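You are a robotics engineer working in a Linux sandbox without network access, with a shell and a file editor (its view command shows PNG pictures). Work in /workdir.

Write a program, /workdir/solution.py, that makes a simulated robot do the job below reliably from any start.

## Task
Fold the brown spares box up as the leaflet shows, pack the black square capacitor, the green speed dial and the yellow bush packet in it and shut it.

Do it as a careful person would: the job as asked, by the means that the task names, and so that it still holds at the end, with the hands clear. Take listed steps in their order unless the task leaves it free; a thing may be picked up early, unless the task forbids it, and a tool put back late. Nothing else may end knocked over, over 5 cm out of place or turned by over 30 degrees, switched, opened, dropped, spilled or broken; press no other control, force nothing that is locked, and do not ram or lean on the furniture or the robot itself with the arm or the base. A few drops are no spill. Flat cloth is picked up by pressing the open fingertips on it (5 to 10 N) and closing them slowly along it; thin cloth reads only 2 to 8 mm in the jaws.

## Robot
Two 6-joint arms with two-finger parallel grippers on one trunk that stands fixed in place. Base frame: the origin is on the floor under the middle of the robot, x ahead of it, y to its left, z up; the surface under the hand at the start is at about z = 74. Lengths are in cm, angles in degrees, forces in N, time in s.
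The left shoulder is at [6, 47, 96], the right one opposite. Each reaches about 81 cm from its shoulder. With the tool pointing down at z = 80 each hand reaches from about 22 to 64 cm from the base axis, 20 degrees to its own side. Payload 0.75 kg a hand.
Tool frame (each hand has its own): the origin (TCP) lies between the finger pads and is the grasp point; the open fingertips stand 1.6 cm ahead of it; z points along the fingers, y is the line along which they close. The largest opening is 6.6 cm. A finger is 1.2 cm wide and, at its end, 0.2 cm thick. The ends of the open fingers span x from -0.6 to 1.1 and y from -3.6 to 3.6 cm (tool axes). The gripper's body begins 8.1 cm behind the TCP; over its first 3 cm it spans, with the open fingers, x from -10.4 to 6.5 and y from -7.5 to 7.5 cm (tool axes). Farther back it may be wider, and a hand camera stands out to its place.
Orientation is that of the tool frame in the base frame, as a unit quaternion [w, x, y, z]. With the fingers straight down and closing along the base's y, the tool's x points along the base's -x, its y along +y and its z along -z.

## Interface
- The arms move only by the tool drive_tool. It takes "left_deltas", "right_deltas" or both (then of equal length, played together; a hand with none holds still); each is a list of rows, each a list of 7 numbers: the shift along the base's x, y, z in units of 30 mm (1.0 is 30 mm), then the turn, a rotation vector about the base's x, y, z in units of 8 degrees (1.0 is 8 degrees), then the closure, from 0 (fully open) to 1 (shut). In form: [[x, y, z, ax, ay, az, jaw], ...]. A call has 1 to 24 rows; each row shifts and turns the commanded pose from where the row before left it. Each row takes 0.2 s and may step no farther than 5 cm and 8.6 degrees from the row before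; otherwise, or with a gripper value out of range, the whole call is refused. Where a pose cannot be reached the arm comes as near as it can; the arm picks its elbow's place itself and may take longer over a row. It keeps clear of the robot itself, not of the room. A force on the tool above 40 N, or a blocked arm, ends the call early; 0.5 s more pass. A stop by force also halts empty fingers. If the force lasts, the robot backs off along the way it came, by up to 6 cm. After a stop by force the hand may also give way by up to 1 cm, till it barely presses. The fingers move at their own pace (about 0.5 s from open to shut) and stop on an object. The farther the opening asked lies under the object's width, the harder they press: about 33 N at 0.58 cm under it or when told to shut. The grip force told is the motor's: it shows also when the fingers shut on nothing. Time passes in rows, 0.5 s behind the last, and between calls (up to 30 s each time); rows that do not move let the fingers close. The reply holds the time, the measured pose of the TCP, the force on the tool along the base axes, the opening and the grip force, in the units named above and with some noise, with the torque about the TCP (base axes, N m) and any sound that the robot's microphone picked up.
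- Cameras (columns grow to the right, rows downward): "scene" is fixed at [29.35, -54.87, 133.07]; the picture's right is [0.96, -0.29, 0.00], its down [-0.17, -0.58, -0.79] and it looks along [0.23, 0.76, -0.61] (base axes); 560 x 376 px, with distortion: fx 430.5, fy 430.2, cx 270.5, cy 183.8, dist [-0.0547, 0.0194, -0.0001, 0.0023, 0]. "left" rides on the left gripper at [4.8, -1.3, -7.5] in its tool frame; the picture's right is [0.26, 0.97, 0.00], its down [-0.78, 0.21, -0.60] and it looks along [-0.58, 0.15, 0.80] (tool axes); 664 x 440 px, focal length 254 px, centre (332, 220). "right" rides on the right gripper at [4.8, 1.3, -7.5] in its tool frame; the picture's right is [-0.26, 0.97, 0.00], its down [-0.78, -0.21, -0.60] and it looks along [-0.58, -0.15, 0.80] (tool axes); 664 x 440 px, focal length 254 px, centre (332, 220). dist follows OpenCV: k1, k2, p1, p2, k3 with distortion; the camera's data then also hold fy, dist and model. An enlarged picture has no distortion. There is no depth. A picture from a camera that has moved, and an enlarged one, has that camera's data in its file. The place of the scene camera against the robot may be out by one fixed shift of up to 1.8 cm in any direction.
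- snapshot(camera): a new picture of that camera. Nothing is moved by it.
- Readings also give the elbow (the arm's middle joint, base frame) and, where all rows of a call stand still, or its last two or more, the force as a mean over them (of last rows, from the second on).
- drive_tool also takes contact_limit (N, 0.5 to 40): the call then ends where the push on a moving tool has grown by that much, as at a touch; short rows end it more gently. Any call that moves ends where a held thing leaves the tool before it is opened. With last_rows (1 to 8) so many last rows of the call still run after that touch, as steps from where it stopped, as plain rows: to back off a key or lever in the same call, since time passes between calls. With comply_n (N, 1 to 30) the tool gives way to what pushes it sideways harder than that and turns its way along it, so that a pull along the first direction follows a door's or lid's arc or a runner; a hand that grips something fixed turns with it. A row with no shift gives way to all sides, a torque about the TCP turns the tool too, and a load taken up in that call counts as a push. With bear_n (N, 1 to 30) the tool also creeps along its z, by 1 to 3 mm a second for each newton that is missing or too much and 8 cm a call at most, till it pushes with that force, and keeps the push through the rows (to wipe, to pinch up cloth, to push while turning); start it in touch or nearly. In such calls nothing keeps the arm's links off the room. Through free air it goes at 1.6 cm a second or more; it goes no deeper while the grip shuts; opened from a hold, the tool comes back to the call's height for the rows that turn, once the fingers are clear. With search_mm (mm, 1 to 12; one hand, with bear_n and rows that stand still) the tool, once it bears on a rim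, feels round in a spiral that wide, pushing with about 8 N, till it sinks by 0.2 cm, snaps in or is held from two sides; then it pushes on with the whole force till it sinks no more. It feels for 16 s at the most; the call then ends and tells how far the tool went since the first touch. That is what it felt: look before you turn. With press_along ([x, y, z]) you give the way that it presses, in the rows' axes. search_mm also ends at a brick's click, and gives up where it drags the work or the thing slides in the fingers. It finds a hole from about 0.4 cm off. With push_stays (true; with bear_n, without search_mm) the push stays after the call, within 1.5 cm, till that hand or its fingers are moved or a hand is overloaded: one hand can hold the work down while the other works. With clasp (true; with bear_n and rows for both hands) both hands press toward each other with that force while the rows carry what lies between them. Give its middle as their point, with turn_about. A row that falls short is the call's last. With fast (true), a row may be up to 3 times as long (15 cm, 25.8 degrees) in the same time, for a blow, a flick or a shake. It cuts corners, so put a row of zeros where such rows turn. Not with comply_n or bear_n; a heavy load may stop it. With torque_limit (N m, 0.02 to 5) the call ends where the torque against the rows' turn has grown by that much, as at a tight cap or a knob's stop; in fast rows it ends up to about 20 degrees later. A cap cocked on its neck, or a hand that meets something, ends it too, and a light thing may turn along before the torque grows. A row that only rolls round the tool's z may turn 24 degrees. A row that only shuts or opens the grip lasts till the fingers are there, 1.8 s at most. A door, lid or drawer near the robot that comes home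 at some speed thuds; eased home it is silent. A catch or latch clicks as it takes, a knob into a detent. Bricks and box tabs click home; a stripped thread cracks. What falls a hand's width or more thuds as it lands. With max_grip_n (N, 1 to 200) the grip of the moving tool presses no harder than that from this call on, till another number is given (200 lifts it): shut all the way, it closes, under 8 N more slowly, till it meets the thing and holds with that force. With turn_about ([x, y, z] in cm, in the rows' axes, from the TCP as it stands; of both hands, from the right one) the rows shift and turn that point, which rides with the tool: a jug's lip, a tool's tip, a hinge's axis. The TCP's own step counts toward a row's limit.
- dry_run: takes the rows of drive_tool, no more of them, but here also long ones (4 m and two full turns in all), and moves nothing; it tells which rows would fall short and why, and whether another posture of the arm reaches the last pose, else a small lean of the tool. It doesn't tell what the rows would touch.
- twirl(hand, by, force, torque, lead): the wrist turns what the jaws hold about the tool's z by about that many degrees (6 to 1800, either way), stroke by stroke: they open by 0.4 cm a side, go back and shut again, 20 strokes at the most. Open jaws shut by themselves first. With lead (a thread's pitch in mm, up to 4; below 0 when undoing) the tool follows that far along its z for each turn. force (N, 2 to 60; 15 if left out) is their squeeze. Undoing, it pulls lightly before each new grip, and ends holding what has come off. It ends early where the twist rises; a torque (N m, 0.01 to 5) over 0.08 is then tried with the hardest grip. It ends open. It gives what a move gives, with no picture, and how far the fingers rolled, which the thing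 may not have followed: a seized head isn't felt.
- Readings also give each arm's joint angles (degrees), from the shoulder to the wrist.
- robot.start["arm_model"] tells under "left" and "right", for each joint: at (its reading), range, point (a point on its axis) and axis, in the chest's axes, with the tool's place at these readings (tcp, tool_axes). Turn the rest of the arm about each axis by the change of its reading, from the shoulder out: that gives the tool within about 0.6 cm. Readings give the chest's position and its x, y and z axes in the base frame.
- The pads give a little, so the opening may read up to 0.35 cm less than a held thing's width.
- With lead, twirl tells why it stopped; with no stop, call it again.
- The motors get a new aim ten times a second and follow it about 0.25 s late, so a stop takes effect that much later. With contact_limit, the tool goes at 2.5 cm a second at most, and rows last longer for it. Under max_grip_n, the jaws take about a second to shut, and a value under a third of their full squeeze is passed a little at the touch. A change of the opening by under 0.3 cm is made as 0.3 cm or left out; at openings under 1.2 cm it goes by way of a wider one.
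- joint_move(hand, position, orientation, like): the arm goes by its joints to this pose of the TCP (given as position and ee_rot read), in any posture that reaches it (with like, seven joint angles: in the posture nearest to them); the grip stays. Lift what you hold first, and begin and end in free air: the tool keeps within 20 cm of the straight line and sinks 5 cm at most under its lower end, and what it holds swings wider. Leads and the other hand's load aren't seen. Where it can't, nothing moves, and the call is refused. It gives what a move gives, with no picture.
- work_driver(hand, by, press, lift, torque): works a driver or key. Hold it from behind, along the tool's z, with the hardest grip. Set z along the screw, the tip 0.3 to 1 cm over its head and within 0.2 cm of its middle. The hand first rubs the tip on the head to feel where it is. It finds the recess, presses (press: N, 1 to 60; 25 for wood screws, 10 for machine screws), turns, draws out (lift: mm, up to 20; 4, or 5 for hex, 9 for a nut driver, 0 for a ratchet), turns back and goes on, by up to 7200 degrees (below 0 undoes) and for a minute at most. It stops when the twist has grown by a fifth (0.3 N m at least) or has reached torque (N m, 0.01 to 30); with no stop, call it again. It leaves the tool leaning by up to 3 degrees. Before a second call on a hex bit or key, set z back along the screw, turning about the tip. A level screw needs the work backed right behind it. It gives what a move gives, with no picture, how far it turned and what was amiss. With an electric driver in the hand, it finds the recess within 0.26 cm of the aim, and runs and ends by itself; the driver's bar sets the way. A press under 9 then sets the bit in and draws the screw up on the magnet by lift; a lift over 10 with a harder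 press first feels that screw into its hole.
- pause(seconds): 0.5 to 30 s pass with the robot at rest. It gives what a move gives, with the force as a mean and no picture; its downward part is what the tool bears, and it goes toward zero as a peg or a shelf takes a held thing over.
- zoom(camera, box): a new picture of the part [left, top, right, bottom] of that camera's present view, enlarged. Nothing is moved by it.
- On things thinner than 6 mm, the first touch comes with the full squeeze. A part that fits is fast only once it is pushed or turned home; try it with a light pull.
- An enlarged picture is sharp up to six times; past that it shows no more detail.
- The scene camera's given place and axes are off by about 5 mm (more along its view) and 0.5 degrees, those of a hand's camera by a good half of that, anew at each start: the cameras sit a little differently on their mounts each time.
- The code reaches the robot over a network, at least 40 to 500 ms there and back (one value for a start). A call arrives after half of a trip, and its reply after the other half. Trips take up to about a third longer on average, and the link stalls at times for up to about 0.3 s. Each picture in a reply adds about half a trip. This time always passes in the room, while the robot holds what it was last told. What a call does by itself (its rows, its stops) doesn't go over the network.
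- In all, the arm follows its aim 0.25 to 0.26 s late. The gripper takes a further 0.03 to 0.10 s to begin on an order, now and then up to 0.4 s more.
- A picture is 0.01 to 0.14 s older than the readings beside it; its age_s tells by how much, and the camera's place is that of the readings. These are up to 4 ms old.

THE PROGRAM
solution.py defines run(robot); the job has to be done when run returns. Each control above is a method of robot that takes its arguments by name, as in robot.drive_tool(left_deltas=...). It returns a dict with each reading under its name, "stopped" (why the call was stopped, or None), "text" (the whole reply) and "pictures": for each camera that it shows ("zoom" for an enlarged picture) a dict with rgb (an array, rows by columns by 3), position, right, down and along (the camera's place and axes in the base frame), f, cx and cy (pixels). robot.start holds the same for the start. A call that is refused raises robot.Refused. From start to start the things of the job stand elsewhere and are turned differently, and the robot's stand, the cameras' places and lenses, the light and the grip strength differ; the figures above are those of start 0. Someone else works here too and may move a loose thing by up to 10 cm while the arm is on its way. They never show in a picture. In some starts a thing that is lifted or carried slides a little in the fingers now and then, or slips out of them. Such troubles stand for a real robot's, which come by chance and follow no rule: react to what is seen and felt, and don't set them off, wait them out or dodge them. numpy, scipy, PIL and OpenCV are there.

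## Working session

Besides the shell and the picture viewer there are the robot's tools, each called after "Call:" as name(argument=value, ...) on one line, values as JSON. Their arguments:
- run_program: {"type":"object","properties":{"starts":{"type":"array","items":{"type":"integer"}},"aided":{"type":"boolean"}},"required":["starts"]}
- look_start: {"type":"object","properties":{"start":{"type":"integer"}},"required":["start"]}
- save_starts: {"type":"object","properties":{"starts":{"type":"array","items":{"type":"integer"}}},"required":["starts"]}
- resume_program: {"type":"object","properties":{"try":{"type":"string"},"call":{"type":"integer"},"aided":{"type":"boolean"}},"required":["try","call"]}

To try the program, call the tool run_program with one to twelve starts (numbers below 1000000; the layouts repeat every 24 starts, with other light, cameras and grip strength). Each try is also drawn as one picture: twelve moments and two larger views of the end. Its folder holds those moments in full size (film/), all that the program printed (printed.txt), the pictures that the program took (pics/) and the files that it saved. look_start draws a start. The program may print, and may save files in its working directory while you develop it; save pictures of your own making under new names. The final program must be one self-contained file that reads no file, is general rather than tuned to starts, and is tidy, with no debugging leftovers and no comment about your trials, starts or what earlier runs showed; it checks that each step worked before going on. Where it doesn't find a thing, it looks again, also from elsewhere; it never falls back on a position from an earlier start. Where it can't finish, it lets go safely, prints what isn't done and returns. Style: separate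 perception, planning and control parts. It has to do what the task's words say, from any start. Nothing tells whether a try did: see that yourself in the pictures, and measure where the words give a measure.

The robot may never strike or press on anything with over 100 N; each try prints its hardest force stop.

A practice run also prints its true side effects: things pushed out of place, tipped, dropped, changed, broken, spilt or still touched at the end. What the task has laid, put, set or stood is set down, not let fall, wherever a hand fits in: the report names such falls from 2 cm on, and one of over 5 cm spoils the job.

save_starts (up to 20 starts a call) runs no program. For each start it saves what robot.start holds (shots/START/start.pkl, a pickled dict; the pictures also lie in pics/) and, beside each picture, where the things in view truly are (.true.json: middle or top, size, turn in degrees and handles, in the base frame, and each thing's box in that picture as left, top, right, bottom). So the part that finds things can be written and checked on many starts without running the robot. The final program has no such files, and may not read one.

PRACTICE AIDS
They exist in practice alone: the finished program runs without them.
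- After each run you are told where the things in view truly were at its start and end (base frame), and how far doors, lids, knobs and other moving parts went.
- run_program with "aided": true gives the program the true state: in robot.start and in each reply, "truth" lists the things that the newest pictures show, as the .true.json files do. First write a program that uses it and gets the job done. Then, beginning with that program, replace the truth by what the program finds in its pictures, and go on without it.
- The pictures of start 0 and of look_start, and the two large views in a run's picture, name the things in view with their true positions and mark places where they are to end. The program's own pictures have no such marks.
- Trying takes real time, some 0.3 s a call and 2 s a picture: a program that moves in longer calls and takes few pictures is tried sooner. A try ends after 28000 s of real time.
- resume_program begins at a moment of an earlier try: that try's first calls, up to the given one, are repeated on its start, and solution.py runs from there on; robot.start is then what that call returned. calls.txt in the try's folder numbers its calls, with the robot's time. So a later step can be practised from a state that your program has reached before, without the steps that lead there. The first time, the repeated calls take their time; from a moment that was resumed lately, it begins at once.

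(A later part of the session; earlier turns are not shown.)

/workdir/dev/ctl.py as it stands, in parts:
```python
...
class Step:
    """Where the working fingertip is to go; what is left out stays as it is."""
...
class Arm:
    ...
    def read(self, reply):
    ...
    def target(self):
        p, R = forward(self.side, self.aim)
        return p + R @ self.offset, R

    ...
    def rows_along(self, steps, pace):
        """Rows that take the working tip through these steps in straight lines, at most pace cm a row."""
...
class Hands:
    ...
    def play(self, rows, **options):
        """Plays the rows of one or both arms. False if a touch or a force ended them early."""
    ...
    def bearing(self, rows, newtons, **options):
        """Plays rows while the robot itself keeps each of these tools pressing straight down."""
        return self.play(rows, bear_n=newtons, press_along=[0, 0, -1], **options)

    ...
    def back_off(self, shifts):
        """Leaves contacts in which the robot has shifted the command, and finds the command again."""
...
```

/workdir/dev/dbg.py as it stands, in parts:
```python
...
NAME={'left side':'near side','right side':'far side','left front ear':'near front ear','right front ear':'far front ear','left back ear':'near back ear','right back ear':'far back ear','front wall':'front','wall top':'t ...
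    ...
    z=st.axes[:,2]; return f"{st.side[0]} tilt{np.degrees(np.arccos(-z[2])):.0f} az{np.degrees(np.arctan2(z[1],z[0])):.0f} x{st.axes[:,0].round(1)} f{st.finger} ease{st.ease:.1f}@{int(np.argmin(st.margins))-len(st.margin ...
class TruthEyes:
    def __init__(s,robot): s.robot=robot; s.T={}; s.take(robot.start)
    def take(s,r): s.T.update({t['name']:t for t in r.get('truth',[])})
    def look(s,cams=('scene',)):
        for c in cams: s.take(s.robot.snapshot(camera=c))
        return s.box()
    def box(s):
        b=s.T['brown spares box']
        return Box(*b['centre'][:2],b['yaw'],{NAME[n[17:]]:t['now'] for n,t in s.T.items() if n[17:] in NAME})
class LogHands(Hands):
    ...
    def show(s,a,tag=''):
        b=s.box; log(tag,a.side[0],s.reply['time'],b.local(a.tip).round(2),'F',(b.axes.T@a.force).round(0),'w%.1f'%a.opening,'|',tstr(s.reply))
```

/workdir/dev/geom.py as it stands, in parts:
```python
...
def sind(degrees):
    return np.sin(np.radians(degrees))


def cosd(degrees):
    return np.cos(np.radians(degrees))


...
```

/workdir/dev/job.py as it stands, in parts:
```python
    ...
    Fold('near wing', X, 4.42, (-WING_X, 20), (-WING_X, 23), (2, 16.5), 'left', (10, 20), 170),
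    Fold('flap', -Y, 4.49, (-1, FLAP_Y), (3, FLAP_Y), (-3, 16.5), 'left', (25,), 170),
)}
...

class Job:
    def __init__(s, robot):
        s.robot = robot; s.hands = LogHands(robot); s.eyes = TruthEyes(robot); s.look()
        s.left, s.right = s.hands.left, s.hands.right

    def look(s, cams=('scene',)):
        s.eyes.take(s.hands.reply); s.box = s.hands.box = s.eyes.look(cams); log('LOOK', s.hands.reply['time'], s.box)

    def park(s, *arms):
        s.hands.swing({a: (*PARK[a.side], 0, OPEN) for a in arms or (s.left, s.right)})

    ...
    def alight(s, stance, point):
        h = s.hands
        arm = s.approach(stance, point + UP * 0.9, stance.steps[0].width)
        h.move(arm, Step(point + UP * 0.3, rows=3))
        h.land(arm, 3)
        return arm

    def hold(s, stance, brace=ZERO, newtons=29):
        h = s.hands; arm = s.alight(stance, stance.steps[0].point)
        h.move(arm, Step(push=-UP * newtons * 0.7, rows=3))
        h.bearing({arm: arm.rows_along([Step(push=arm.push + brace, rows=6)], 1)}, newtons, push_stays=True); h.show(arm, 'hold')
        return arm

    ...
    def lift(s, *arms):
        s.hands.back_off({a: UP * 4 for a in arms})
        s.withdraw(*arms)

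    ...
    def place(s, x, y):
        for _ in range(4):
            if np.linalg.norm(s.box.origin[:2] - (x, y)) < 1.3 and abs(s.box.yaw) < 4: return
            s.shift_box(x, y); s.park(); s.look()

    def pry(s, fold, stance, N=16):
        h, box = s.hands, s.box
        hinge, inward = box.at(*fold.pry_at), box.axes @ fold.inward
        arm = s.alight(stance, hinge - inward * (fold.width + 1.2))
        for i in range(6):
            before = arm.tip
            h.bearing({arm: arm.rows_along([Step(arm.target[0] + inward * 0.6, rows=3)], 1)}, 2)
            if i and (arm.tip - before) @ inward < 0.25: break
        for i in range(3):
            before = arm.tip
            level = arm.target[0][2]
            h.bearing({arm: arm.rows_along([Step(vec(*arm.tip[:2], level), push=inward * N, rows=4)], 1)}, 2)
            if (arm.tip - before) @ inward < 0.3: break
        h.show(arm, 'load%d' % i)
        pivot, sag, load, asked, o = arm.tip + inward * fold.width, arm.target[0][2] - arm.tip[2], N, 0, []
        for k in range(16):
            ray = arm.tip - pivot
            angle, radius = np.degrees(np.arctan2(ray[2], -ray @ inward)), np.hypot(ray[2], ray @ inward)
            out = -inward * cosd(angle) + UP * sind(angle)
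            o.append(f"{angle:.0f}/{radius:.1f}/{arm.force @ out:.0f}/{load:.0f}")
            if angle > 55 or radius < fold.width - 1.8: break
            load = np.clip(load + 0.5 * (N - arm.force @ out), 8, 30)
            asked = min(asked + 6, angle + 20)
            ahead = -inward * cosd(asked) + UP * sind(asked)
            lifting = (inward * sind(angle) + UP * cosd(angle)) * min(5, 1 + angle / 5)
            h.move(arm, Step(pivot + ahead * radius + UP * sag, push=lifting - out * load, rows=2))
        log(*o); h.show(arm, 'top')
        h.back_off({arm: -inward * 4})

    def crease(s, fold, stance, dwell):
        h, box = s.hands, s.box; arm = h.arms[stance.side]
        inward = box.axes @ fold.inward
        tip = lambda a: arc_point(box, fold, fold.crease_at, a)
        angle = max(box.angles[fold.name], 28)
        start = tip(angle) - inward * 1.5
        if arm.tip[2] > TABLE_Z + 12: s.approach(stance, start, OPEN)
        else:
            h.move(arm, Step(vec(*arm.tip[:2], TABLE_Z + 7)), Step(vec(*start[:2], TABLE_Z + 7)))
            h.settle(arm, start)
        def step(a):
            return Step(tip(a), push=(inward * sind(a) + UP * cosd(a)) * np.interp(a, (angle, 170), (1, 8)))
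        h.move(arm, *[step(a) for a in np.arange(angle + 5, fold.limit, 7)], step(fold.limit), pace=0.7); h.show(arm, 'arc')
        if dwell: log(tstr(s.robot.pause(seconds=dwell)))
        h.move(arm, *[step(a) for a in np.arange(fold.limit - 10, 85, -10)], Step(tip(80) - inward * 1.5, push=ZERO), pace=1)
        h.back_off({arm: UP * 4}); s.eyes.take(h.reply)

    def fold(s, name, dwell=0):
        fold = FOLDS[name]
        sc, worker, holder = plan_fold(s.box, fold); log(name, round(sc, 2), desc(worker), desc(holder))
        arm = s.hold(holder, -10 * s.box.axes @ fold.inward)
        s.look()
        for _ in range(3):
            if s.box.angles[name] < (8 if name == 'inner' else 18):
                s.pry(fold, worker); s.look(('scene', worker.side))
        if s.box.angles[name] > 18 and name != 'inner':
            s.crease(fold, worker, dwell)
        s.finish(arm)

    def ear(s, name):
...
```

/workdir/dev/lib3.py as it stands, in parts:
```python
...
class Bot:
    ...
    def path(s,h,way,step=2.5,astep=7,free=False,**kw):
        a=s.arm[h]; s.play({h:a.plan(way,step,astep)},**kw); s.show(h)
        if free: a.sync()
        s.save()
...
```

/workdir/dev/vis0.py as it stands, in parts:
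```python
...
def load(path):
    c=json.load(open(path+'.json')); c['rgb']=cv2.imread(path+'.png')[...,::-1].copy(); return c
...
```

Call:
run_program(starts=[15], aided=true)

```text
start 15: the program crashed; ended at 93 s after 64 calls; force stops 2, the hardest at 41 N; side effects: parcel right side is still touched; picture: runs/035_start15/film.png
truly, at the start (base frame, cm): brown spares box middle [36.2, 13.9, 74.1], turned -3.0 degrees; black square capacitor middle [59.9, 21.8, 74.9], turned -24.0 degrees; brown spares box inside top [36.2, 14.1, 74.3], turned -3.0 degrees; green speed dial middle [61.3, 13.7, 74.9], turned 66.0 degrees; yellow bush packet middle [58.9, 0.2, 74.9], turned 102.0 degrees; brown spares box inner wall middle [35.2, -2.8, 74.1], turned to -0.0 degrees (shut 90.0, open 0.0); brown spares box wall top middle [35.4, 0.1, 74.1], turned to -0.0 degrees (shut 90.0, open 0.0); brown spares box front wall middle [35.6, 3.1, 74.1], turned to -0.0 degrees (shut 90.0, open 0.0); brown spares box back wall middle [36.8, 24.7, 74.1], turned to -0.0 degrees (shut 90.0, open 0.0); brown spares box left front ear middle [24.8, 3.8, 74.1], turned to -0.0 degrees (shut 90.0, open 0.0); brown spares box right front ear middle [46.3, 2.6, 74.1], turned to -0.0 degrees (shut 90.0, open 0.0); brown spares box left back ear middle [26.1, 25.3, 74.1], turned to 0.0 degrees (shut 90.0, open 0.0); brown spares box right back ear middle [47.6, 24.0, 74.1], turned to 0.0 degrees (shut 90.0, open 0.0); brown spares box left side middle [25.4, 14.6, 74.1], turned to -0.0 degrees (shut 90.0, open 0.0); brown spares box lid middle [37.5, 35.0, 74.1], turned to 0.0 degrees (shut 90.0, open 0.0); brown spares box right side middle [47.0, 13.3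, 74.1], turned to -0.0 degrees (shut 90.0, open 0.0)
truly, at the end (base frame, cm): brown spares box middle [29.1, 12.1, 74.2], turned -15.0 degrees; black square capacitor middle [59.9, 21.8, 74.9], turned -24.0 degrees; brown spares box inside top [29.2, 12.2, 74.3], turned -15.0 degrees; green speed dial middle [61.3, 13.7, 74.9], turned 66.0 degrees; yellow bush packet middle [58.9, 0.2, 74.9], turned 102.0 degrees; brown spares box right side middle [39.6, 9.2, 74.2], turned to -0.0 degrees (shut 90.0, open 0.0); brown spares box right front ear middle [36.7, -1.2, 74.2], turned to 0.0 degrees (shut 90.0, open 0.0); brown spares box front wall middle [26.3, 1.6, 74.2], turned to -0.0 degrees (shut 90.0, open 0.0); brown spares box wall top middle [25.5, -1.3, 74.2], turned to 0.2 degrees (shut 90.0, open 0.0); brown spares box back wall middle [32.0, 22.5, 74.2], turned to -0.0 degrees (shut 90.0, open 0.0); brown spares box right back ear middle [42.4, 19.6, 74.2], turned to 0.0 degrees (shut 90.0, open 0.0); brown spares box inner wall middle [24.7, -4.1, 74.2], turned to -0.0 degrees (shut 90.0, open 0.0); brown spares box left side middle [18.7, 14.9, 74.2], turned to 0.1 degrees (shut 90.0, open 0.0); brown spares box left front ear middle [15.9, 4.6, 74.2], turned to 0.0 degrees (shut 90.0, open 0.0); brown spares box left back ear middle [21.6, 25.3, 74.2], turned to 0.0 degrees (shut 90.0, open 0.0); brown spares box lid middle [34.8, 32.4, 74.2], turned to 0.0 degrees (shut 90.0, open 0.0)
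truly, parts that move: brown spares box inner wall turns from 90 (shut) to 0 (open) degrees: -0 at the start, -0 to -0 on the way, -0 at the end; brown spares box wall top turns from 90 (shut) to 0 (open) degrees: -0 at the start, -0 to 0.2 on the way, 0.2 at the end; brown spares box front wall turns from 90 (shut) to 0 (open) degrees: -0 at the start, -0 to -0 on the way, -0 at the end; brown spares box back wall turns from 90 (shut) to 0 (open) degrees: -0 at the start, -0 to -0 on the way, -0 at the end; brown spares box left front ear turns from 90 (shut) to 0 (open) degrees: -0 at the start, -0 to -0 on the way, 0 at the end; brown spares box right front ear turns from 90 (shut) to 0 (open) degrees: -0 at the start, -0 to -0 on the way, 0 at the end; brown spares box left back ear turns from 90 (shut) to 0 (open) degrees: 0 at the start, 0 to 0 on the way, 0 at the end; brown spares box right back ear turns from 90 (shut) to 0 (open) degrees: 0 at the start, 0 to 0 on the way, 0 at the end
Traceback (most recent call last):
  File "solution.py", line 6, in run
    j.fold('far side',28)
    ~~~~~~^^^^^^^^^^^^^^^
  File "/workdir/dev/job.py", line 202, in fold
    s.pry(fold, worker); s.look(('scene', worker.side))
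    ~~~~~^^^^^^^^^^^^^^
  File "/workdir/dev/job.py", line 174, in pry
    h.move(arm, Step(pivot + ahead * radius + UP * sag, push=lifting - out * load, rows=2))
    ~~~~~~^^^^^^^^^^^^^^^^^^^^^^^^^^^^^^^^^^^^^^^^^^^^^^^^^^^^^^^^^^^^^^^^^^^^^^^^^^^^^^^^^
  File "/workdir/dev/ctl.py", line 163, in move
    return self.play({arm: arm.rows_along(steps, pace)}, **options)
           ~~~~~~~~~^^^^^^^^^^^^^^^^^^^^^^^^^^^^^^^^^^^^^^^^^^^^^^^
  File "/workdir/dev/dbg.py", line 21, in play
    try: ok=super().play(rows,**o)
            ~~~~~~~~~~~~^^^^^^^^^^
  File "/workdir/dev/ctl.py", line 158, in play
    raise Trouble('an arm fell short of its goal')
ctl.Trouble: an arm fell short of its goal
```

```bash
/workdir/dev/L 1 250
```

```text
## runs/035_start15
LOOK 0.0 box(36.2,13.9,-3) 
shift 1.3 r tilt15 az59 x[-0.5 -0.8 -0.3] f0 ease1.8@-2 l tilt15 az16 x[-0.9 -0.3 -0.3] f0 ease1.3@-8
LOOK 36.1 box(35.5,10.8,-1) 
far side 1.3 l tilt17 az-135 x[-0.   1.  -0.2] f1 ease1.3@-18 r tilt15 az25 x[-0.9  0.3 -0.2] f0 ease1.8@-2
TXT 50.3 ['stopped in row 3 (right hand): the force on the tool passed its limit at 41 N (the readings are from after the stop); the commanded pose is now the measured one']
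hold r 52.3 [-1.86 -3.64  0.16] F [-9. -8. 22.] w0.0 | box[37.2, 12.0, 74.1] y0.0 t0
LOOK 52.3 box(37.3,12.0,0) 
load0 l 66.9 [14.1  -1.83  0.06] F [13.  6.  6.] w6.6 | box[37.9, 12.4, 74.1] y0.0 t0
TXT 70.4 ['stopped in row 2 (right hand): the force on the tool passed its limit at 40 N (the readings are from after the stop); the commanded pose is now the measured one']
0/5.2/13/16 -0/5.1/26/17 3/5.0/21/12 10/5.1/-1/10 143/2.0/-2/18
top l 71.5 [ 7.21 -6.75  1.27] F [ 2. -2. -2.] w6.6 | box[37.6, 12.7, 74.1] y1.0 t0
LOOK 74.0 box(37.6,12.7,2) 
load2 l 91.3 [ 6.13 -6.4   0.08] F [ 9. -0.  4.] w6.6 | box[31.1, 12.1, 74.2] y-11.0 t0
TXT 92.4 ['left hand out of reach, approached as far as the arm can: row 2 (row 2: the arm would meet the other arm; short by 2.9 cm and 1.0 degrees)']
    s.pry(fold, worker); s.look(('scene', worker.side))
    ~~~~~^^^^^^^^^^^^^^
  File "/workdir/dev/job.py", line 174, in pry
    h.move(arm, Step(pivot + ahead * radius + UP * sag, push=lifting - out * load, rows=2))
```

```bash
cd /workdir; python - <<'E'
s=open('dev/job.py').read()
a=s.index("    def pry(s, fold"); b=s.index("    def crease(")
s=s[:a]+'''    def pry(s, fold, stance, N=None):
        h, box = s.hands, s.box; N = N or s.N
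        hinge, inward = box.at(*fold.pry_at), box.axes @ fold.inward
        arm = s.alight(stance, hinge - inward * (fold.width + 1.2))
        for i in range(6):
            before = arm.tip
            h.bearing({arm: arm.rows_along([Step(arm.target[0] + inward * 0.7, rows=3)], 1)}, 2)
            if i and (arm.tip - before) @ inward < 0.25: break
        h.show(arm, 'edge%d' % i)
        for i in range(3):
            missing = N + 2 + arm.force @ inward
            if missing < 2: break
            h.bearing({arm: arm.rows_along([Step(push=arm.push + inward * missing * 0.8, rows=4)], 1)}, 2)
        h.show(arm, 'load%d' % i)
        floor, o, angle = arm.tip[2], [], 0
        for k in range(12):
            out = -inward * cosd(angle) + UP * sind(angle)
            ahead = inward * sind(angle + 5) + UP * cosd(angle + 5)
            before = arm.tip
            h.play({arm: arm.rows_along([Step(arm.target[0] + ahead * 0.7, rows=4)], 1)}, bear_n=N, press_along=list(map(float, -out)))
            angle = np.degrees(np.arcsin(np.clip((arm.tip[2] - floor) / fold.width, 0, 1)))
            o.append(f"{angle:.0f}/{(arm.tip - before) @ -out:.1f}/{arm.force @ out:.0f}")
            if angle > 45 or (arm.tip - before) @ -out > 1.2: break
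        log(*o); h.show(arm, 'top')
        h.back_off({arm: -inward * 4 + UP})

'''+s[b:]
s=s.replace("newtons=29","newtons=23").replace("-10 * s.box.axes","-6 * s.box.axes")
s=s.replace("""            s.crease(fold, worker, dwell)""","""            dwell is None or s.crease(fold, worker, dwell)""")
s=s.replace("class Job:","class Job:\n    N = 10")
s=s.replace("'left', (25,), 170),","'left', (25,), 170),")
open('dev/job.py','w').write(s)
E
cat > solution.py <<'E'
import sys; sys.path.insert(0,'/workdir/dev')
from job import *
def run(robot):
    j=Job(robot)
    j.N={36:7,37:10,32:13}[int(j.box.origin[0])]
    j.place(35,9)
    for n in ('far side','far wing','flap','inner'):
        try: j.fold(n,None)
        except Trouble as e: log('TROUBLE',e); j.lift(j.left,j.right); j.park(); j.look()
E
```

```text
(no output)
```

Call:
run_program(starts=[15,0,20], aided=true)

```text
start 15: the program ran to its end; ended at 182 s after 127 calls; force stops 0; side effects: none; picture: runs/036_start15/film.png
truly, at the start (base frame, cm): brown spares box middle [36.2, 13.9, 74.1], turned -3.0 degrees; black square capacitor middle [59.9, 21.8, 74.9], turned -24.0 degrees; brown spares box inside top [36.2, 14.1, 74.3], turned -3.0 degrees; green speed dial middle [61.3, 13.7, 74.9], turned 66.0 degrees; yellow bush packet middle [58.9, 0.2, 74.9], turned 102.0 degrees; brown spares box inner wall middle [35.2, -2.8, 74.1], turned to -0.0 degrees (shut 90.0, open 0.0); brown spares box wall top middle [35.4, 0.1, 74.1], turned to -0.0 degrees (shut 90.0, open 0.0); brown spares box front wall middle [35.6, 3.1, 74.1], turned to -0.0 degrees (shut 90.0, open 0.0); brown spares box back wall middle [36.8, 24.7, 74.1], turned to -0.0 degrees (shut 90.0, open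 0.0); brown spares box left front ear middle [24.8, 3.8, 74.1], turned to -0.0 degrees (shut 90.0, open 0.0); brown spares box right front ear middle [46.3, 2.6, 74.1], turned to -0.0 degrees (shut 90.0, open 0.0); brown spares box left back ear middle [26.1, 25.3, 74.1], turned to 0.0 degrees (shut 90.0, open 0.0); brown spares box right back ear middle [47.6, 24.0, 74.1], turned to 0.0 degrees (shut 90.0, open 0.0); brown spares box left side middle [25.4, 14.6, 74.1], turned to -0.0 degrees (shut 90.0, open 0.0); brown spares box lid middle [37.5, 35.0, 74.1], turned to 0.0 degrees (shut 90.0, open 0.0); brown spares box right side middle [47.0, 13.3, 74.1], turned to -0.0 degrees (shut 90.0, open 0.0)
truly, at the end (base frame, cm): brown spares box middle [36.2, 11.1, 74.2], turned 6.0 degrees; black square capacitor middle [59.9, 21.8, 74.9], turned -24.0 degrees; brown spares box inside top [36.2, 11.2, 74.3], turned 6.0 degrees; green speed dial middle [61.3, 13.7, 74.9], turned 66.0 degrees; yellow bush packet middle [58.9, 0.2, 74.9], turned 102.0 degrees; brown spares box lid middle [33.8, 32.1, 74.1], turned to 0.0 degrees (shut 90.0, open 0.0); brown spares box inner wall middle [38.1, -5.5, 74.9], turned to 15.3 degrees (shut 90.0, open 0.0); brown spares box back wall middle [35.0, 21.8, 74.1], turned to -0.0 degrees (shut 90.0, open 0.0); brown spares box right lid wing middle [43.4, 33.5, 74.2], turned to 0.1 degrees (shut 90.0, open 0.0); brown spares box left lid wing middle [24.1, 31.3, 74.2], turned to 0.1 degrees (shut 90.0, open 0.0); brown spares box right back ear middle [45.4, 22.9, 75.3], turned to 0.0 degrees (shut 90.0, open 0.0); brown spares box lid flap middle [32.7, 41.8, 74.2], turned to 0.0 degrees (shut 90.0, open 0.0); small folded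 blue t-shirt middle [40.0, -32.0, 77.1], turned -89.0 degrees; brown spares box wall top middle [37.7, -2.7, 74.2], turned to 0.4 degrees (shut 90.0, open 0.0); brown spares box left back ear middle [24.2, 20.5, 74.2], turned to 0.0 degrees (shut 90.0, open 0.0); small folded grey t-shirt middle [40.3, -31.6, 75.0], turned -91.0 degrees
truly, parts that move: brown spares box inner wall turns from 90 (shut) to 0 (open) degrees: -0 at the start, -0 to 31.5 on the way, 15.3 at the end; brown spares box wall top turns from 90 (shut) to 0 (open) degrees: -0 at the start, -0 to 14.8 on the way, 0.4 at the end; brown spares box front wall turns from 90 (shut) to 0 (open) degrees: -0 at the start, -0 to 2.5 on the way, 0.5 at the end; brown spares box back wall turns from 90 (shut) to 0 (open) degrees: -0 at the start, -0 to -0 on the way, -0 at the end; brown spares box left front ear turns from 90 (shut) to 0 (open) degrees: -0 at the start, -0 to -0 on the way, 0 at the end; brown spares box right front ear turns from 90 (shut) to 0 (open) degrees: -0 at the start, -0 to -0 on the way, 0 at the end; brown spares box left back ear turns from 90 (shut) to 0 (open) degrees: 0 at the start, 0 to 0 on the way, 0 at the end; brown spares box right back ear turns from 90 (shut) to 0 (open) degrees: 0 at the start, 0 to 0 on the way, 0 at the end

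start 0: the program ran to its end; ended at 216 s after 162 calls; force stops 0; side effects: none; picture: runs/036_start0/film.png
truly, at the start (base frame, cm): brown spares box middle [37.1, 3.4, 74.1], turned -4.0 degrees; black square capacitor middle [58.6, 20.4, 74.9], turned 47.0 degrees; brown spares box inside top [37.1, 3.6, 74.3], turned -4.0 degrees; green speed dial middle [56.0, 27.1, 74.9], turned 176.0 degrees; yellow bush packet middle [59.9, 11.0, 74.9], turned 162.0 degrees; brown spares box lid flap middle [39.0, 34.3, 74.1], turned to 0.0 degrees (shut 90.0, open 0.0); brown spares box front wall middle [36.4, -7.4, 74.1], turned to -0.0 degrees (shut 90.0, open 0.0); brown spares box wall top middle [36.2, -10.4, 74.1], turned to -0.0 degrees (shut 90.0, open 0.0); brown spares box inner wall middle [36.1, -13.3, 74.1], turned to 0.0 degrees (shut 90.0, open 0.0); long spacer middle [36.8, 56.5, 78.6], turned 90.0 degrees; brown spares box left front ear middle [25.7, -6.6, 74.1], turned to -0.0 degrees (shut 90.0, open 0.0); brown spares box right front ear middle [47.2, -8.0, 74.1], turned to -0.0 degrees (shut 90.0, open 0.0); brown spares box left side middle [26.3, 4.1, 74.1], turned to -0.0 degrees (shut 90.0, open 0.0); brown spares box lid middle [38.4, 24.5, 74.1], turned to 0.0 degrees (shut 90.0, open 0.0); brown spares box right lid wing middle [48.1, 24.3, 74.1], turned to 0.0 degrees (shut 90.0, open 0.0); brown spares box right side middle [47.9, 2.8, 74.1], turned to -0.0 degrees (shut 90.0, open 0.0)
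truly, at the end (base frame, cm): brown spares box middle [36.7, 9.0, 74.2], turned 6.0 degrees; black square capacitor middle [58.6, 20.4, 74.9], turned 47.0 degrees; brown spares box inside top [36.6, 9.2, 74.3], turned 6.0 degrees; green speed dial middle [56.0, 27.1, 74.9], turned 176.0 degrees; yellow bush packet middle [59.9, 11.0, 74.9], turned 162.0 degrees; brown spares box lid middle [34.4, 30.0, 74.1], turned to -0.0 degrees (shut 90.0, open 0.0); brown spares box inner wall middle [38.5, -7.6, 75.4], turned to 1.9 degrees (shut 90.0, open 0.0); brown spares box lid flap middle [33.3, 39.8, 74.2], turned to 0.0 degrees (shut 90.0, open 0.0); brown spares box left lid wing middle [24.6, 29.3, 74.2], turned to 0.1 degrees (shut 90.0, open 0.0); brown spares box right lid wing middle [44.0, 31.4, 74.2], turned to 0.1 degrees (shut 90.0, open 0.0); brown spares box wall top middle [38.2, -4.7, 74.8], turned to 2.7 degrees (shut 90.0, open 0.0); brown spares box back wall middle [35.5, 19.8, 74.1], turned to -0.0 degrees (shut 90.0, open 0.0); small folded blue t-shirt middle [40.0, -32.0, 77.1], turned -89.0 degrees; brown spares box right back ear middle [45.8, 20.8, 75.6], turned to 0.0 degrees (shut 90.0, open 0.0); brown spares box front wall middle [37.8, -1.8, 74.4], turned to 6.4 degrees (shut 90.0, open 0.0); brown spares box left back ear middle [24.8, 18.5, 74.2], turned to 0.0 degrees (shut 90.0, open 0.0)
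truly, parts that move: brown spares box lid flap turns from 90 (shut) to 0 (open) degrees: 0 at the start, 0 to 0 on the way, 0 at the end; brown spares box front wall turns from 90 (shut) to 0 (open) degrees: -0 at the start, -0 to 21.7 on the way, 6.4 at the end; brown spares box wall top turns from 90 (shut) to 0 (open) degrees: -0 at the start, -0.5 to 15.6 on the way, 2.7 at the end; brown spares box inner wall turns from 90 (shut) to 0 (open) degrees: 0 at the start, -0.5 to 13.9 on the way, 1.9 at the end; brown spares box left front ear turns from 90 (shut) to 0 (open) degrees: -0 at the start, -0 to -0 on the way, 0 at the end; brown spares box right front ear turns from 90 (shut) to 0 (open) degrees: -0 at the start, -0 to -0 on the way, 0 at the end; brown spares box left side turns from 90 (shut) to 0 (open) degrees: -0 at the start, -0 to -0 on the way, 0 at the end; brown spares box lid turns from 90 (shut) to 0 (open) degrees: 0 at the start, -0.1 to 0 on the way, -0 at the end

start 20: the program ran to its end; ended at 168 s after 110 calls; force stops 0; side effects: none; picture: runs/036_start20/film.png
truly, at the start (base frame, cm): brown spares box middle [32.2, 10.9, 74.1], turned -4.0 degrees; black square capacitor middle [59.7, 26.1, 74.9], turned -129.0 degrees; brown spares box inside top [32.2, 11.0, 74.3], turned -4.0 degrees; green speed dial middle [59.6, 6.0, 74.9], turned 142.0 degrees; yellow bush packet middle [53.8, 14.3, 74.9], turned 174.0 degrees; brown spares box inner wall middle [31.0, -5.8, 74.1], turned to -0.0 degrees (shut 90.0, open 0.0); brown spares box wall top middle [31.2, -2.9, 74.1], turned to -0.0 degrees (shut 90.0, open 0.0); brown spares box front wall middle [31.4, 0.1, 74.1], turned to -0.0 degrees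 (shut 90.0, open 0.0); brown spares box right front ear middle [42.2, -0.7, 74.1], turned to -0.0 degrees (shut 90.0, open 0.0); brown spares box left front ear middle [20.7, 1.0, 74.1], turned to -0.0 degrees (shut 90.0, open 0.0); brown spares box right side middle [43.0, 10.1, 74.1], turned to -0.0 degrees (shut 90.0, open 0.0); brown spares box right lid wing middle [43.6, 31.5, 74.1], turned to 0.0 degrees (shut 90.0, open 0.0); brown spares box lid middle [33.8, 31.9, 74.1], turned to 0.0 degrees (shut 90.0, open 0.0); small folded blue t-shirt middle [40.0, -32.0, 77.1], turned -89.0 degrees; brown spares box right back ear middle [43.8, 20.8, 74.1], turned to 0.0 degrees (shut 90.0, open 0.0); brown spares box back wall middle [33.0, 21.7, 74.1], turned to -0.0 degrees (shut 90.0, open 0.0)
truly, at the end (base frame, cm): brown spares box middle [35.5, 10.0, 74.2], turned 4.0 degrees; black square capacitor middle [59.7, 26.1, 74.9], turned -129.0 degrees; brown spares box inside top [35.4, 10.2, 74.3], turned 4.0 degrees; green speed dial middle [59.6, 6.0, 74.9], turned 142.0 degrees; yellow bush packet middle [53.8, 14.3, 74.9], turned 174.0 degrees; brown spares box lid middle [33.9, 31.1, 74.1], turned to -0.0 degrees (shut 90.0, open 0.0); brown spares box inner wall middle [36.7, -6.3, 75.5], turned to 31.9 degrees (shut 90.0, open 0.0); brown spares box back wall middle [34.7, 20.8, 74.2], turned to 0.0 degrees (shut 90.0, open 0.0); brown spares box right lid wing middle [43.6, 32.2, 74.2], turned to 0.0 degrees (shut 90.0, open 0.0); brown spares box left lid wing middle [24.2, 30.7, 74.2], turned to 0.1 degrees (shut 90.0, open 0.0); brown spares box lid flap middle [33.2, 40.9, 74.2], turned to 0.0 degrees (shut 90.0, open 0.0); brown spares box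 right back ear middle [45.2, 21.5, 75.2], turned to 0.0 degrees (shut 90.0, open 0.0); brown spares box wall top middle [36.5, -3.7, 74.2], turned to 0.2 degrees (shut 90.0, open 0.0); small folded blue t-shirt middle [40.0, -32.0, 77.1], turned -89.0 degrees; brown spares box left back ear middle [23.9, 20.0, 74.2], turned to 0.0 degrees (shut 90.0, open 0.0); brown spares box front wall middle [36.3, -0.8, 74.2], turned to 0.0 degrees (shut 90.0, open 0.0)
truly, parts that move: brown spares box inner wall turns from 90 (shut) to 0 (open) degrees: -0 at the start, -0 to 53.7 on the way, 31.9 at the end; brown spares box wall top turns from 90 (shut) to 0 (open) degrees: -0 at the start, -0 to 13.8 on the way, 0.2 at the end; brown spares box front wall turns from 90 (shut) to 0 (open) degrees: -0 at the start, -0 to 1.9 on the way, 0 at the end; brown spares box right front ear turns from 90 (shut) to 0 (open) degrees: -0 at the start, -0 to -0 on the way, 0 at the end; brown spares box left front ear turns from 90 (shut) to 0 (open) degrees: -0 at the start, -0 to -0 on the way, 0 at the end; brown spares box right side turns from 90 (shut) to 0 (open) degrees: -0 at the start, -0 to 53 on the way, 23.4 at the end; brown spares box right lid wing turns from 90 (shut) to 0 (open) degrees: 0 at the start, 0 to 0 on the way, 0 at the end; brown spares box lid turns from 90 (shut) to 0 (open) degrees: 0 at the start, 0 to 0 on the way, -0 at the end
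```

```bash
/workdir/dev/L 3 200
```

```text
## runs/036_start0
LOOK 0.0 box(37.1,3.4,-4) 
shift 1.3 r tilt15 az52 x[-0.6 -0.8 -0.3] f0 ease1.8@-2 l tilt15 az-77 x[-0.2  0.9 -0.3] f0 ease1.5@-4
LOOK 36.3 box(35.8,8.6,0) 
far side 1.3 l tilt27 az-115 x[-0.1  0.9 -0.4] f1 ease1.5@-2 r tilt15 az64 x[-0.9  0.4 -0. ] f0 ease1.7@-2
hold r 52.1 [-4.61 -4.64  0.39] F [-9. -4. 25.] w0.0 | box[36.0, 8.9, 74.1] y0.0 t0
LOOK 52.1 box(36.0,8.9,0) 
edge1 l 64.0 [14.35 -1.76  0.36] F [ 8. -5.  3.] w6.6 | box[36.1, 8.9, 74.1] y0.0 t0
load2 l 68.3 [13.58 -2.1   0.34] F [18.  1.  5.] w6.6 | box[36.1, 8.9, 74.1] y0.0 t0
0/0.1/15 1/0.1/16 7/0.1/15 14/0.1/17 22/0.0/15 31/2.8/3
top l 76.9 [ 9.58 -4.01  3.03] F [ 4. -3. -0.] w6.6 | box[35.8, 9.2, 74.1] y2.0 t0 RS=9
LOOK 78.7 box(35.8,9.2,2) fs=9
edge1 l 91.3 [14.31 -1.86  0.35] F [ 9. -5.  4.] w6.6 | box[35.8, 9.2, 74.1] y2.0 t0 RS=9
load2 l 94.2 [13.28 -2.21  0.33] F [12.  1.  6.] w6.6 | box[35.9, 9.2, 74.1] y2.0 t0 RS=9
1/0.1/16 7/0.1/16 14/0.1/15 21/0.1/13 28/0.6/11 22/2.5/8
top l 102.8 [ 9.09 -3.01  2.27] F [11. -4. -3.] w6.6 | box[35.8, 9.3, 74.1] y2.0 t0 RS=69
LOOK 104.6 box(35.8,9.3,2) fs=37
LOOK 113.2 box(35.8,9.4,2) fs=37
TROUBLE the arms cannot get at it there
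LOOK 118.8 box(35.8,9.4,2) fs=37
TROUBLE the arms cannot get at it there
LOOK 123.9 box(35.8,9.4,2) fs=37
inner 1.3 r tilt20 az92 x[-1. -0.  0.] f-1 ease1.6@-2 l tilt15 az-49 x[-0.6  0.7 -0.3] f0 ease1.6@-4
hold l 135.6 [0.26 3.63 0.68] F [-4. 11. 25.] w0.0 | box[35.9, 9.2, 74.1] y2.0 t0 RS=33
LOOK 135.6 box(35.9,9.2,2) fs=33
edge1 r 148.2 [  0.1  -19.32   0.2 ] F [ -8. -11.  10.] w6.6 | box[36.0, 9.0, 74.1] y2.0 t0 RS=33
load0 r 148.2 [  0.1  -19.32   0.2 ] F [ -8. -11.  10.] w6.6 | box[36.0, 9.0, 74.1] y2.0 t0 RS=33
3/0.1/12 7/0.1/12 12/0.0/13 17/0.0/14 22/0.1/13 30/0.1/13 50/2.2/0
top r 158.2 [  0.14 -15.02   4.15] F [-1. -1. -0.] w6.6 | box[36.4, 9.2, 74.1] y5.0 t0 FW=1 RS=33
LOOK 159.8 box(36.4,9.2,5) fs=33
edge2 r 173.3 [  0.3  -19.28   0.25] F [-7. -9.  8.] w6.6 | box[36.4, 9.0, 74.1] y5.0 t0 FW=1 RS=33
load2 r 176.2 [  0.29 -19.24   0.25] F [ -4. -13.   6.] w6.6 | box[36.4, 9.0, 74.1] y5.0 t0 FW=1 RS=33
1/-0.0/9 6/0.1/13 9/-0.0/13 16/0.1/14 36/1.4/7
top r 183.4 [  0.48 -17.     3.26] F [ 3. -7. -1.] w6.6 | box[36.6, 9.2, 74.1] y6.0 t0 IW=14 WT=16 FW=12 RS=33
LOOK 185.1 box(36.6,9.2,6) front=3 top=3 inner=2 fs=33
edge2 r 198.3 [  0.11 -18.82   0.23] F [-6. -7.  6.] w6.6 | box[36.6, 9.0, 74.1] y6.0 t0 IW=2 WT=3 FW=4 RS=33
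load1 r 199.7 [  0.12 -18.78   0.22] F [ -4. -12.   5.] w6.6 | box[36.6, 9.0, 74.1] y6.0 t0 IW=2 WT=3 FW=4 RS=33
2/0.1/12 6/0.0/11 11/0.2/13 31/2.4/4
top r 205.4 [ -0.09 -15.66   2.86] F [-1. -4. -2.] w6.6 | box[36.6, 9.1, 74.1] y6.0 t0 IW=12 WT=14 FW=22 RS=33
LOOK 207.2 box(36.6,9.0,6) front=15 top=6 inner=5 fs=33
LOOK 215.2 box(36.7,9.0,6) front=6 top=3 inner=2 fs=33
## runs/036_start15
LOOK 0.0 box(36.2,13.9,-3) 
shift 1.3 r tilt15 az59 x[-0.5 -0.8 -0.3] f0 ease1.8@-2 l tilt15 az16 x[-0.9 -0.3 -0.3] f0 ease1.3@-8
LOOK 35.7 box(35.6,9.8,-1) 
far side 1.3 l tilt27 az-116 x[-0.1  0.9 -0.4] f1 ease1.5@-2 r tilt15 az65 x[-0.9  0.4 -0. ] f0 ease1.7@-2
hold r 51.6 [-4.7  -4.33  0.  ] F [-8. -2. 25.] w0.0 | box[35.8, 10.2, 74.1] y-1.0 t0
LOOK 51.6 box(35.8,10.2,-1) 
edge4 l 69.4 [13.52 -1.25  0.23] F [14. -6.  2.] w6.6 | box[35.8, 10.3, 74.1] y-1.0 t0
load0 l 69.4 [13.52 -1.25  0.23] F [14. -6.  2.] w6.6 | box[35.8, 10.3, 74.1] y-1.0 t0
0/0.1/11 1/0.1/12 7/0.1/13 12/0.1/13 19/0.1/10 23/2.2/3
top l 78.2 [10.49 -1.9   2.29] F [ 4. -4. -4.] w6.6 | box[35.4, 10.7, 74.1] y2.0 t0 RS=5
LOOK 79.9 box(35.4,10.7,2) fs=5
edge1 l 93.7 [14.7  -2.06  0.23] F [ 8. -5.  3.] w6.6 | box[35.5, 10.7, 74.1] y2.0 t0 RS=5
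load0 l 93.7 [14.7  -2.06  0.23] F [ 8. -5.  3.] w6.6 | box[35.5, 10.7, 74.1] y2.0 t0 RS=5
0/0.9/6 6/0.4/12 11/0.1/9 18/0.1/9 25/0.1/10 33/0.1/10 40/0.1/8 48/0.1/8
top l 105.6 [11.18 -1.02  4.13] F [11. -3.  0.] w6.6 | box[35.2, 10.9, 74.1] y4.0 t0 RS=55
LOOK 107.2 box(35.2,10.9,4) fs=27
LOOK 116.2 box(35.5,11.2,4) fs=27
TROUBLE the arms cannot get at it there
LOOK 122.0 box(35.5,11.2,4) fs=27
TROUBLE the arms cannot get at it there
LOOK 127.2 box(35.5,11.2,4) fs=27
inner 1.3 r tilt20 az94 x[1.  0.1 0. ] f1 ease1.3@-17 l tilt15 az-47 x[-0.7  0.7 -0.3] f0 ease1.5@-4
hold l 142.0 [0.32 4.05 0.35] F [-5. 10. 26.] w0.0 | box[35.6, 11.1, 74.1] y4.0 t0 RS=27
LOOK 142.0 box(35.6,11.1,4) fs=27
edge1 r 159.1 [  0.04 -19.77   0.01] F [ -9. -11.   9.] w6.6 | box[35.7, 10.9, 74.1] y4.0 t0 RS=27
load0 r 159.1 [  0.04 -19.77   0.01] F [ -9. -11.   9.] w6.6 | box[35.7, 10.9, 74.1] y4.0 t0 RS=27
3/0.0/8 8/0.0/10 11/-0.0/11 16/0.0/10 22/0.0/9 30/0.1/10 48/0.2/12
top r 169.5 [  1.04 -18.07   3.83] F [ -4. -12.   4.] w6.6 | box[36.1, 11.1, 74.1] y6.0 t0 IW=32 WT=15 RS=27
LOOK 171.2 box(36.1,11.1,6) inner=15 fs=27
LOOK 181.6 box(36.2,11.1,6) inner=15 fs=27
## runs/036_start20
LOOK 0.0 box(32.2,10.9,-4) 
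shift 1.25 r tilt15 az61 x[-0.5 -0.8 -0.3] f0 ease1.8@-2 l tilt15 az-72 x[-0.9  0.4 -0.2] f0 ease1.2@-8
LOOK 36.2 box(35.1,9.3,0) 
far side 1.3 l tilt17 az-134 x[ 0.  -1.   0.2] f-1 ease1.3@-18 r tilt15 az65 x[-0.3  0.9  0.2] f0 ease1.7@-2
hold r 54.0 [-4.81 -4.6   0.29] F [-9. -5. 24.] w0.0 | box[35.2, 9.6, 74.1] y0.0 t0
LOOK 54.0 box(35.2,9.6,0) 
edge1 l 69.5 [14.28 -1.88  0.27] F [ 9. -6.  4.] w6.6 | box[35.3, 9.6, 74.1] y0.0 t0
load2 l 74.1 [13.48 -2.12  0.33] F [12.  3.  4.] w6.6 | box[35.3, 9.6, 74.1] y0.0 t0
0/0.1/20 1/0.2/22 6/0.1/19 13/0.0/18 23/0.1/17 35/0.1/17 44/0.1/16 54/0.0/16
top l 86.4 [11.09 -1.35  4.56] F [16.  3.  7.] w6.6 | box[34.8, 9.9, 74.1] y2.0 t0 RS=53
LOOK 88.1 box(34.8,9.9,2) fs=23
LOOK 98.7 box(34.9,10.0,2) fs=23
TROUBLE the arms cannot get at it there
LOOK 105.1 box(34.9,10.0,2) fs=23
TROUBLE the arms cannot get at it there
LOOK 110.7 box(34.9,10.0,2) fs=23
inner 1.3 r tilt20 az92 x[ 1.  0. -0.] f1 ease1.4@-17 l tilt15 az-49 x[-0.6  0.7 -0.3] f0 ease1.5@-4
hold l 124.3 [0.08 3.89 0.46] F [-6. 12. 28.] w0.0 | box[35.0, 9.9, 74.1] y2.0 t0 RS=23
LOOK 124.3 box(35.0,9.9,2) fs=23
edge1 r 141.9 [  0.23 -19.43   0.04] F [ -7. -12.   9.] w6.6 | box[35.1, 9.7, 74.1] y2.0 t0 RS=23
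load2 r 144.9 [  0.27 -19.4    0.05] F [ -6. -15.   3.] w6.6 | box[35.1, 9.7, 74.1] y2.0 t0 RS=23
2/0.0/14 8/0.1/17 11/0.1/15 21/0.1/18 31/0.1/19 66/0.8/11
top r 154.0 [  1.27 -16.17   4.75] F [ 1. -8.  8.] w6.6 | box[35.4, 10.1, 74.1] y4.0 t0 IW=54 WT=11 RS=23
LOOK 155.8 box(35.5,10.1,4) inner=32 fs=23
LOOK 166.5 box(35.5,10.0,4) inner=32 fs=23
```

```bash
cd /workdir
cat > dev/C <<'E'
#!/bin/bash
# C run time : calls near that time
grep -n "" /workdir/runs/$1/calls.txt | awk -v t=$2 '{l=$0; if (match(l,/[0-9.]+ s/)) {v=substr(l,RSTART,RLENGTH-2)+0; if (v>t-2 && v<t+2) print substr(l,index(l,":")+1)}}'
E
chmod +x dev/C; head -3 runs/036_start20/calls.txt; dev/C 036_start20 98.7
cat > solution.py <<'E'
import sys; sys.path.insert(0,'/workdir/dev')
from job import *
def run(robot):
    j=Job(robot); j.box.angles['far side']=23
    j.fold('far side',28)
    j.place(41.5,7)
    j.fold('near side',28)
    j.ear('far back ear')
    j.ear('near back ear')
E
python - <<'E'
s=open('/workdir/dev/dbg.py').read()
s=s.replace("s.T={}; s.take(robot.start)","s.T={}; s.take(robot.start); s.fix={}")
open('/workdir/dev/dbg.py','w').write(s)
E
grep -n "truth" -c runs/036_start20/printed.txt
```

```text
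1 0.1 s snapshot
2 3.2 s drive_tool
3 5.3 s drive_tool
61 98.7 s drive_tool
62 98.9 s snapshot
63 99.3 s snapshot
64 99.6 s snapshot
0
```

```bash
cd /workdir; python - <<'E'
s=open('/workdir/dev/dbg.py').read()
a=s.index("class TruthEyes"); b=s.index("    def look(s,cams")
s=s[:a]+'''import pickle,os,glob
class TruthEyes:
    def __init__(s,robot,prev=None):
        s.robot=robot; s.T={}; s.H={}; s.known={}
        if prev and os.path.exists(f'/workdir/runs/{prev}/T.pkl'):
            s.H={t:v for t,v in pickle.load(open(f'/workdir/runs/{prev}/T.pkl','rb')).items() if t<=robot.start['time']+0.01}
            s.T=dict(s.H[max(s.H)])
        s.take(robot.start)
    def seed(s,name,angle): s.T['brown spares box '+{v:k for k,v in NAME.items()}[name]]={'now':angle}
    def take(s,r):
        s.T.update({t['name']:t for t in r.get('truth',[])})
        if 'time' in r: s.H[r['time']]=dict(s.T); pickle.dump(s.H,open('T.pkl','wb'))
'''+s[b:]
open('/workdir/dev/dbg.py','w').write(s)
s=open('/workdir/dev/job.py').read()
s=s.replace("def __init__(s, robot):","def __init__(s, robot, prev=None):").replace("TruthEyes(robot)","TruthEyes(robot, prev)").replace("N = 10\n","N = 12\n")
s=s.replace("h.back_off({arm: UP * 4}); s.eyes.take(h.reply)","h.back_off({arm: UP * 4}); s.eyes.seed(fold.name, 0.62 * fold.limit); s.eyes.take(h.reply)")
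open('/workdir/dev/job.py','w').write(s)
E
sed -i "s/j=Job(robot); j.box.angles\['far side'\]=23/j=Job(robot); j.eyes.seed('far side',23); j.look()/" solution.py; cat solution.py
```

```text
import sys; sys.path.insert(0,'/workdir/dev')
from job import *
def run(robot):
    j=Job(robot); j.eyes.seed('far side',23); j.look()
    j.fold('far side',28)
    j.place(41.5,7)
    j.fold('near side',28)
    j.ear('far back ear')
    j.ear('near back ear')
```

Call:
resume_program(try="036_start20", call=61, aided=true)

```text
start 20: the program ran to its end; ended at 398 s after 168 calls; force stops 0; side effects: none; picture: runs/037_start20/film.png
truly, at the start (base frame, cm): brown spares box middle [32.2, 10.9, 74.1], turned -4.0 degrees; black square capacitor middle [59.7, 26.1, 74.9], turned -129.0 degrees; brown spares box inside top [32.2, 11.0, 74.3], turned -4.0 degrees; green speed dial middle [59.6, 6.0, 74.9], turned 142.0 degrees; yellow bush packet middle [53.8, 14.3, 74.9], turned 174.0 degrees; brown spares box inner wall middle [31.0, -5.8, 74.1], turned to -0.0 degrees (shut 90.0, open 0.0); brown spares box wall top middle [31.2, -2.9, 74.1], turned to -0.0 degrees (shut 90.0, open 0.0); brown spares box front wall middle [31.4, 0.1, 74.1], turned to -0.0 degrees (shut 90.0, open 0.0); brown spares box right front ear middle [42.2, -0.7, 74.1], turned to -0.0 degrees (shut 90.0, open 0.0); brown spares box left front ear middle [20.7, 1.0, 74.1], turned to -0.0 degrees (shut 90.0, open 0.0); brown spares box right side middle [43.0, 10.1, 74.1], turned to -0.0 degrees (shut 90.0, open 0.0); brown spares box right lid wing middle [43.6, 31.5, 74.1], turned to 0.0 degrees (shut 90.0, open 0.0); brown spares box lid middle [33.8, 31.9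, 74.1], turned to 0.0 degrees (shut 90.0, open 0.0); small folded blue t-shirt middle [40.0, -32.0, 77.1], turned -89.0 degrees; brown spares box right back ear middle [43.8, 20.8, 74.1], turned to 0.0 degrees (shut 90.0, open 0.0); brown spares box back wall middle [33.0, 21.7, 74.1], turned to -0.0 degrees (shut 90.0, open 0.0)
truly, at the end (base frame, cm): brown spares box middle [42.0, 8.4, 74.2], turned -1.0 degrees; black square capacitor middle [59.7, 26.1, 74.9], turned -129.0 degrees; brown spares box inside top [42.0, 8.5, 74.3], turned -1.0 degrees; green speed dial middle [59.6, 6.0, 74.9], turned 142.0 degrees; yellow bush packet middle [53.9, 14.3, 74.9], turned 175.0 degrees; brown spares box left lid wing middle [32.6, 30.0, 74.2], turned to 0.1 degrees (shut 90.0, open 0.0); brown spares box lid middle [42.3, 29.5, 74.1], turned to 0.0 degrees (shut 90.0, open 0.0); brown spares box left back ear middle [31.4, 19.3, 74.2], turned to 0.0 degrees (shut 90.0, open 0.0); brown spares box inner wall middle [41.8, -8.4, 74.2], turned to -0.0 degrees (shut 90.0, open 0.0); brown spares box lid flap middle [42.5, 39.3, 74.2], turned to 0.0 degrees (shut 90.0, open 0.0); small folded blue t-shirt middle [40.0, -32.0, 77.1], turned -89.0 degrees; brown spares box back wall middle [42.2, 19.2, 74.2], turned to -0.0 degrees (shut 90.0, open 0.0); brown spares box wall top middle [41.8, -5.5, 74.2], turned to 0.3 degrees (shut 90.0, open 0.0); brown spares box left front ear middle [31.1, -2.2, 74.2], turned to 0.7 degrees (shut 90.0, open 0.0); brown spares box right back ear middle [50.7, 19.0, 76.8], turned to -0.4 degrees (shut 90.0, open 0.0); brown spares box front wall middle [41.9, -2.5, 74.2], turned to -0.0 degrees (shut 90.0, open 0.0)
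truly, parts that move: brown spares box inner wall turns from 90 (shut) to 0 (open) degrees: -0 at the start, -0 to -0 on the way, -0 at the end; brown spares box wall top turns from 90 (shut) to 0 (open) degrees: -0 at the start, -0 to 0.3 on the way, 0.3 at the end; brown spares box front wall turns from 90 (shut) to 0 (open) degrees: -0 at the start, -0 to 0.8 on the way, -0 at the end; brown spares box right front ear turns from 90 (shut) to 0 (open) degrees: -0 at the start, -5.8 to -0 on the way, -1 at the end; brown spares box left front ear turns from 90 (shut) to 0 (open) degrees: -0 at the start, -0 to 0.8 on the way, 0.7 at the end; brown spares box right side turns from 90 (shut) to 0 (open) degrees: -0 at the start, -0 to 137.4 on the way, 81.8 at the end; brown spares box right lid wing turns from 90 (shut) to 0 (open) degrees: 0 at the start, 0 to 0.1 on the way, 0.1 at the end; brown spares box lid turns from 90 (shut) to 0 (open) degrees: 0 at the start, 0 to 2.2 on the way, 0 at the end
```

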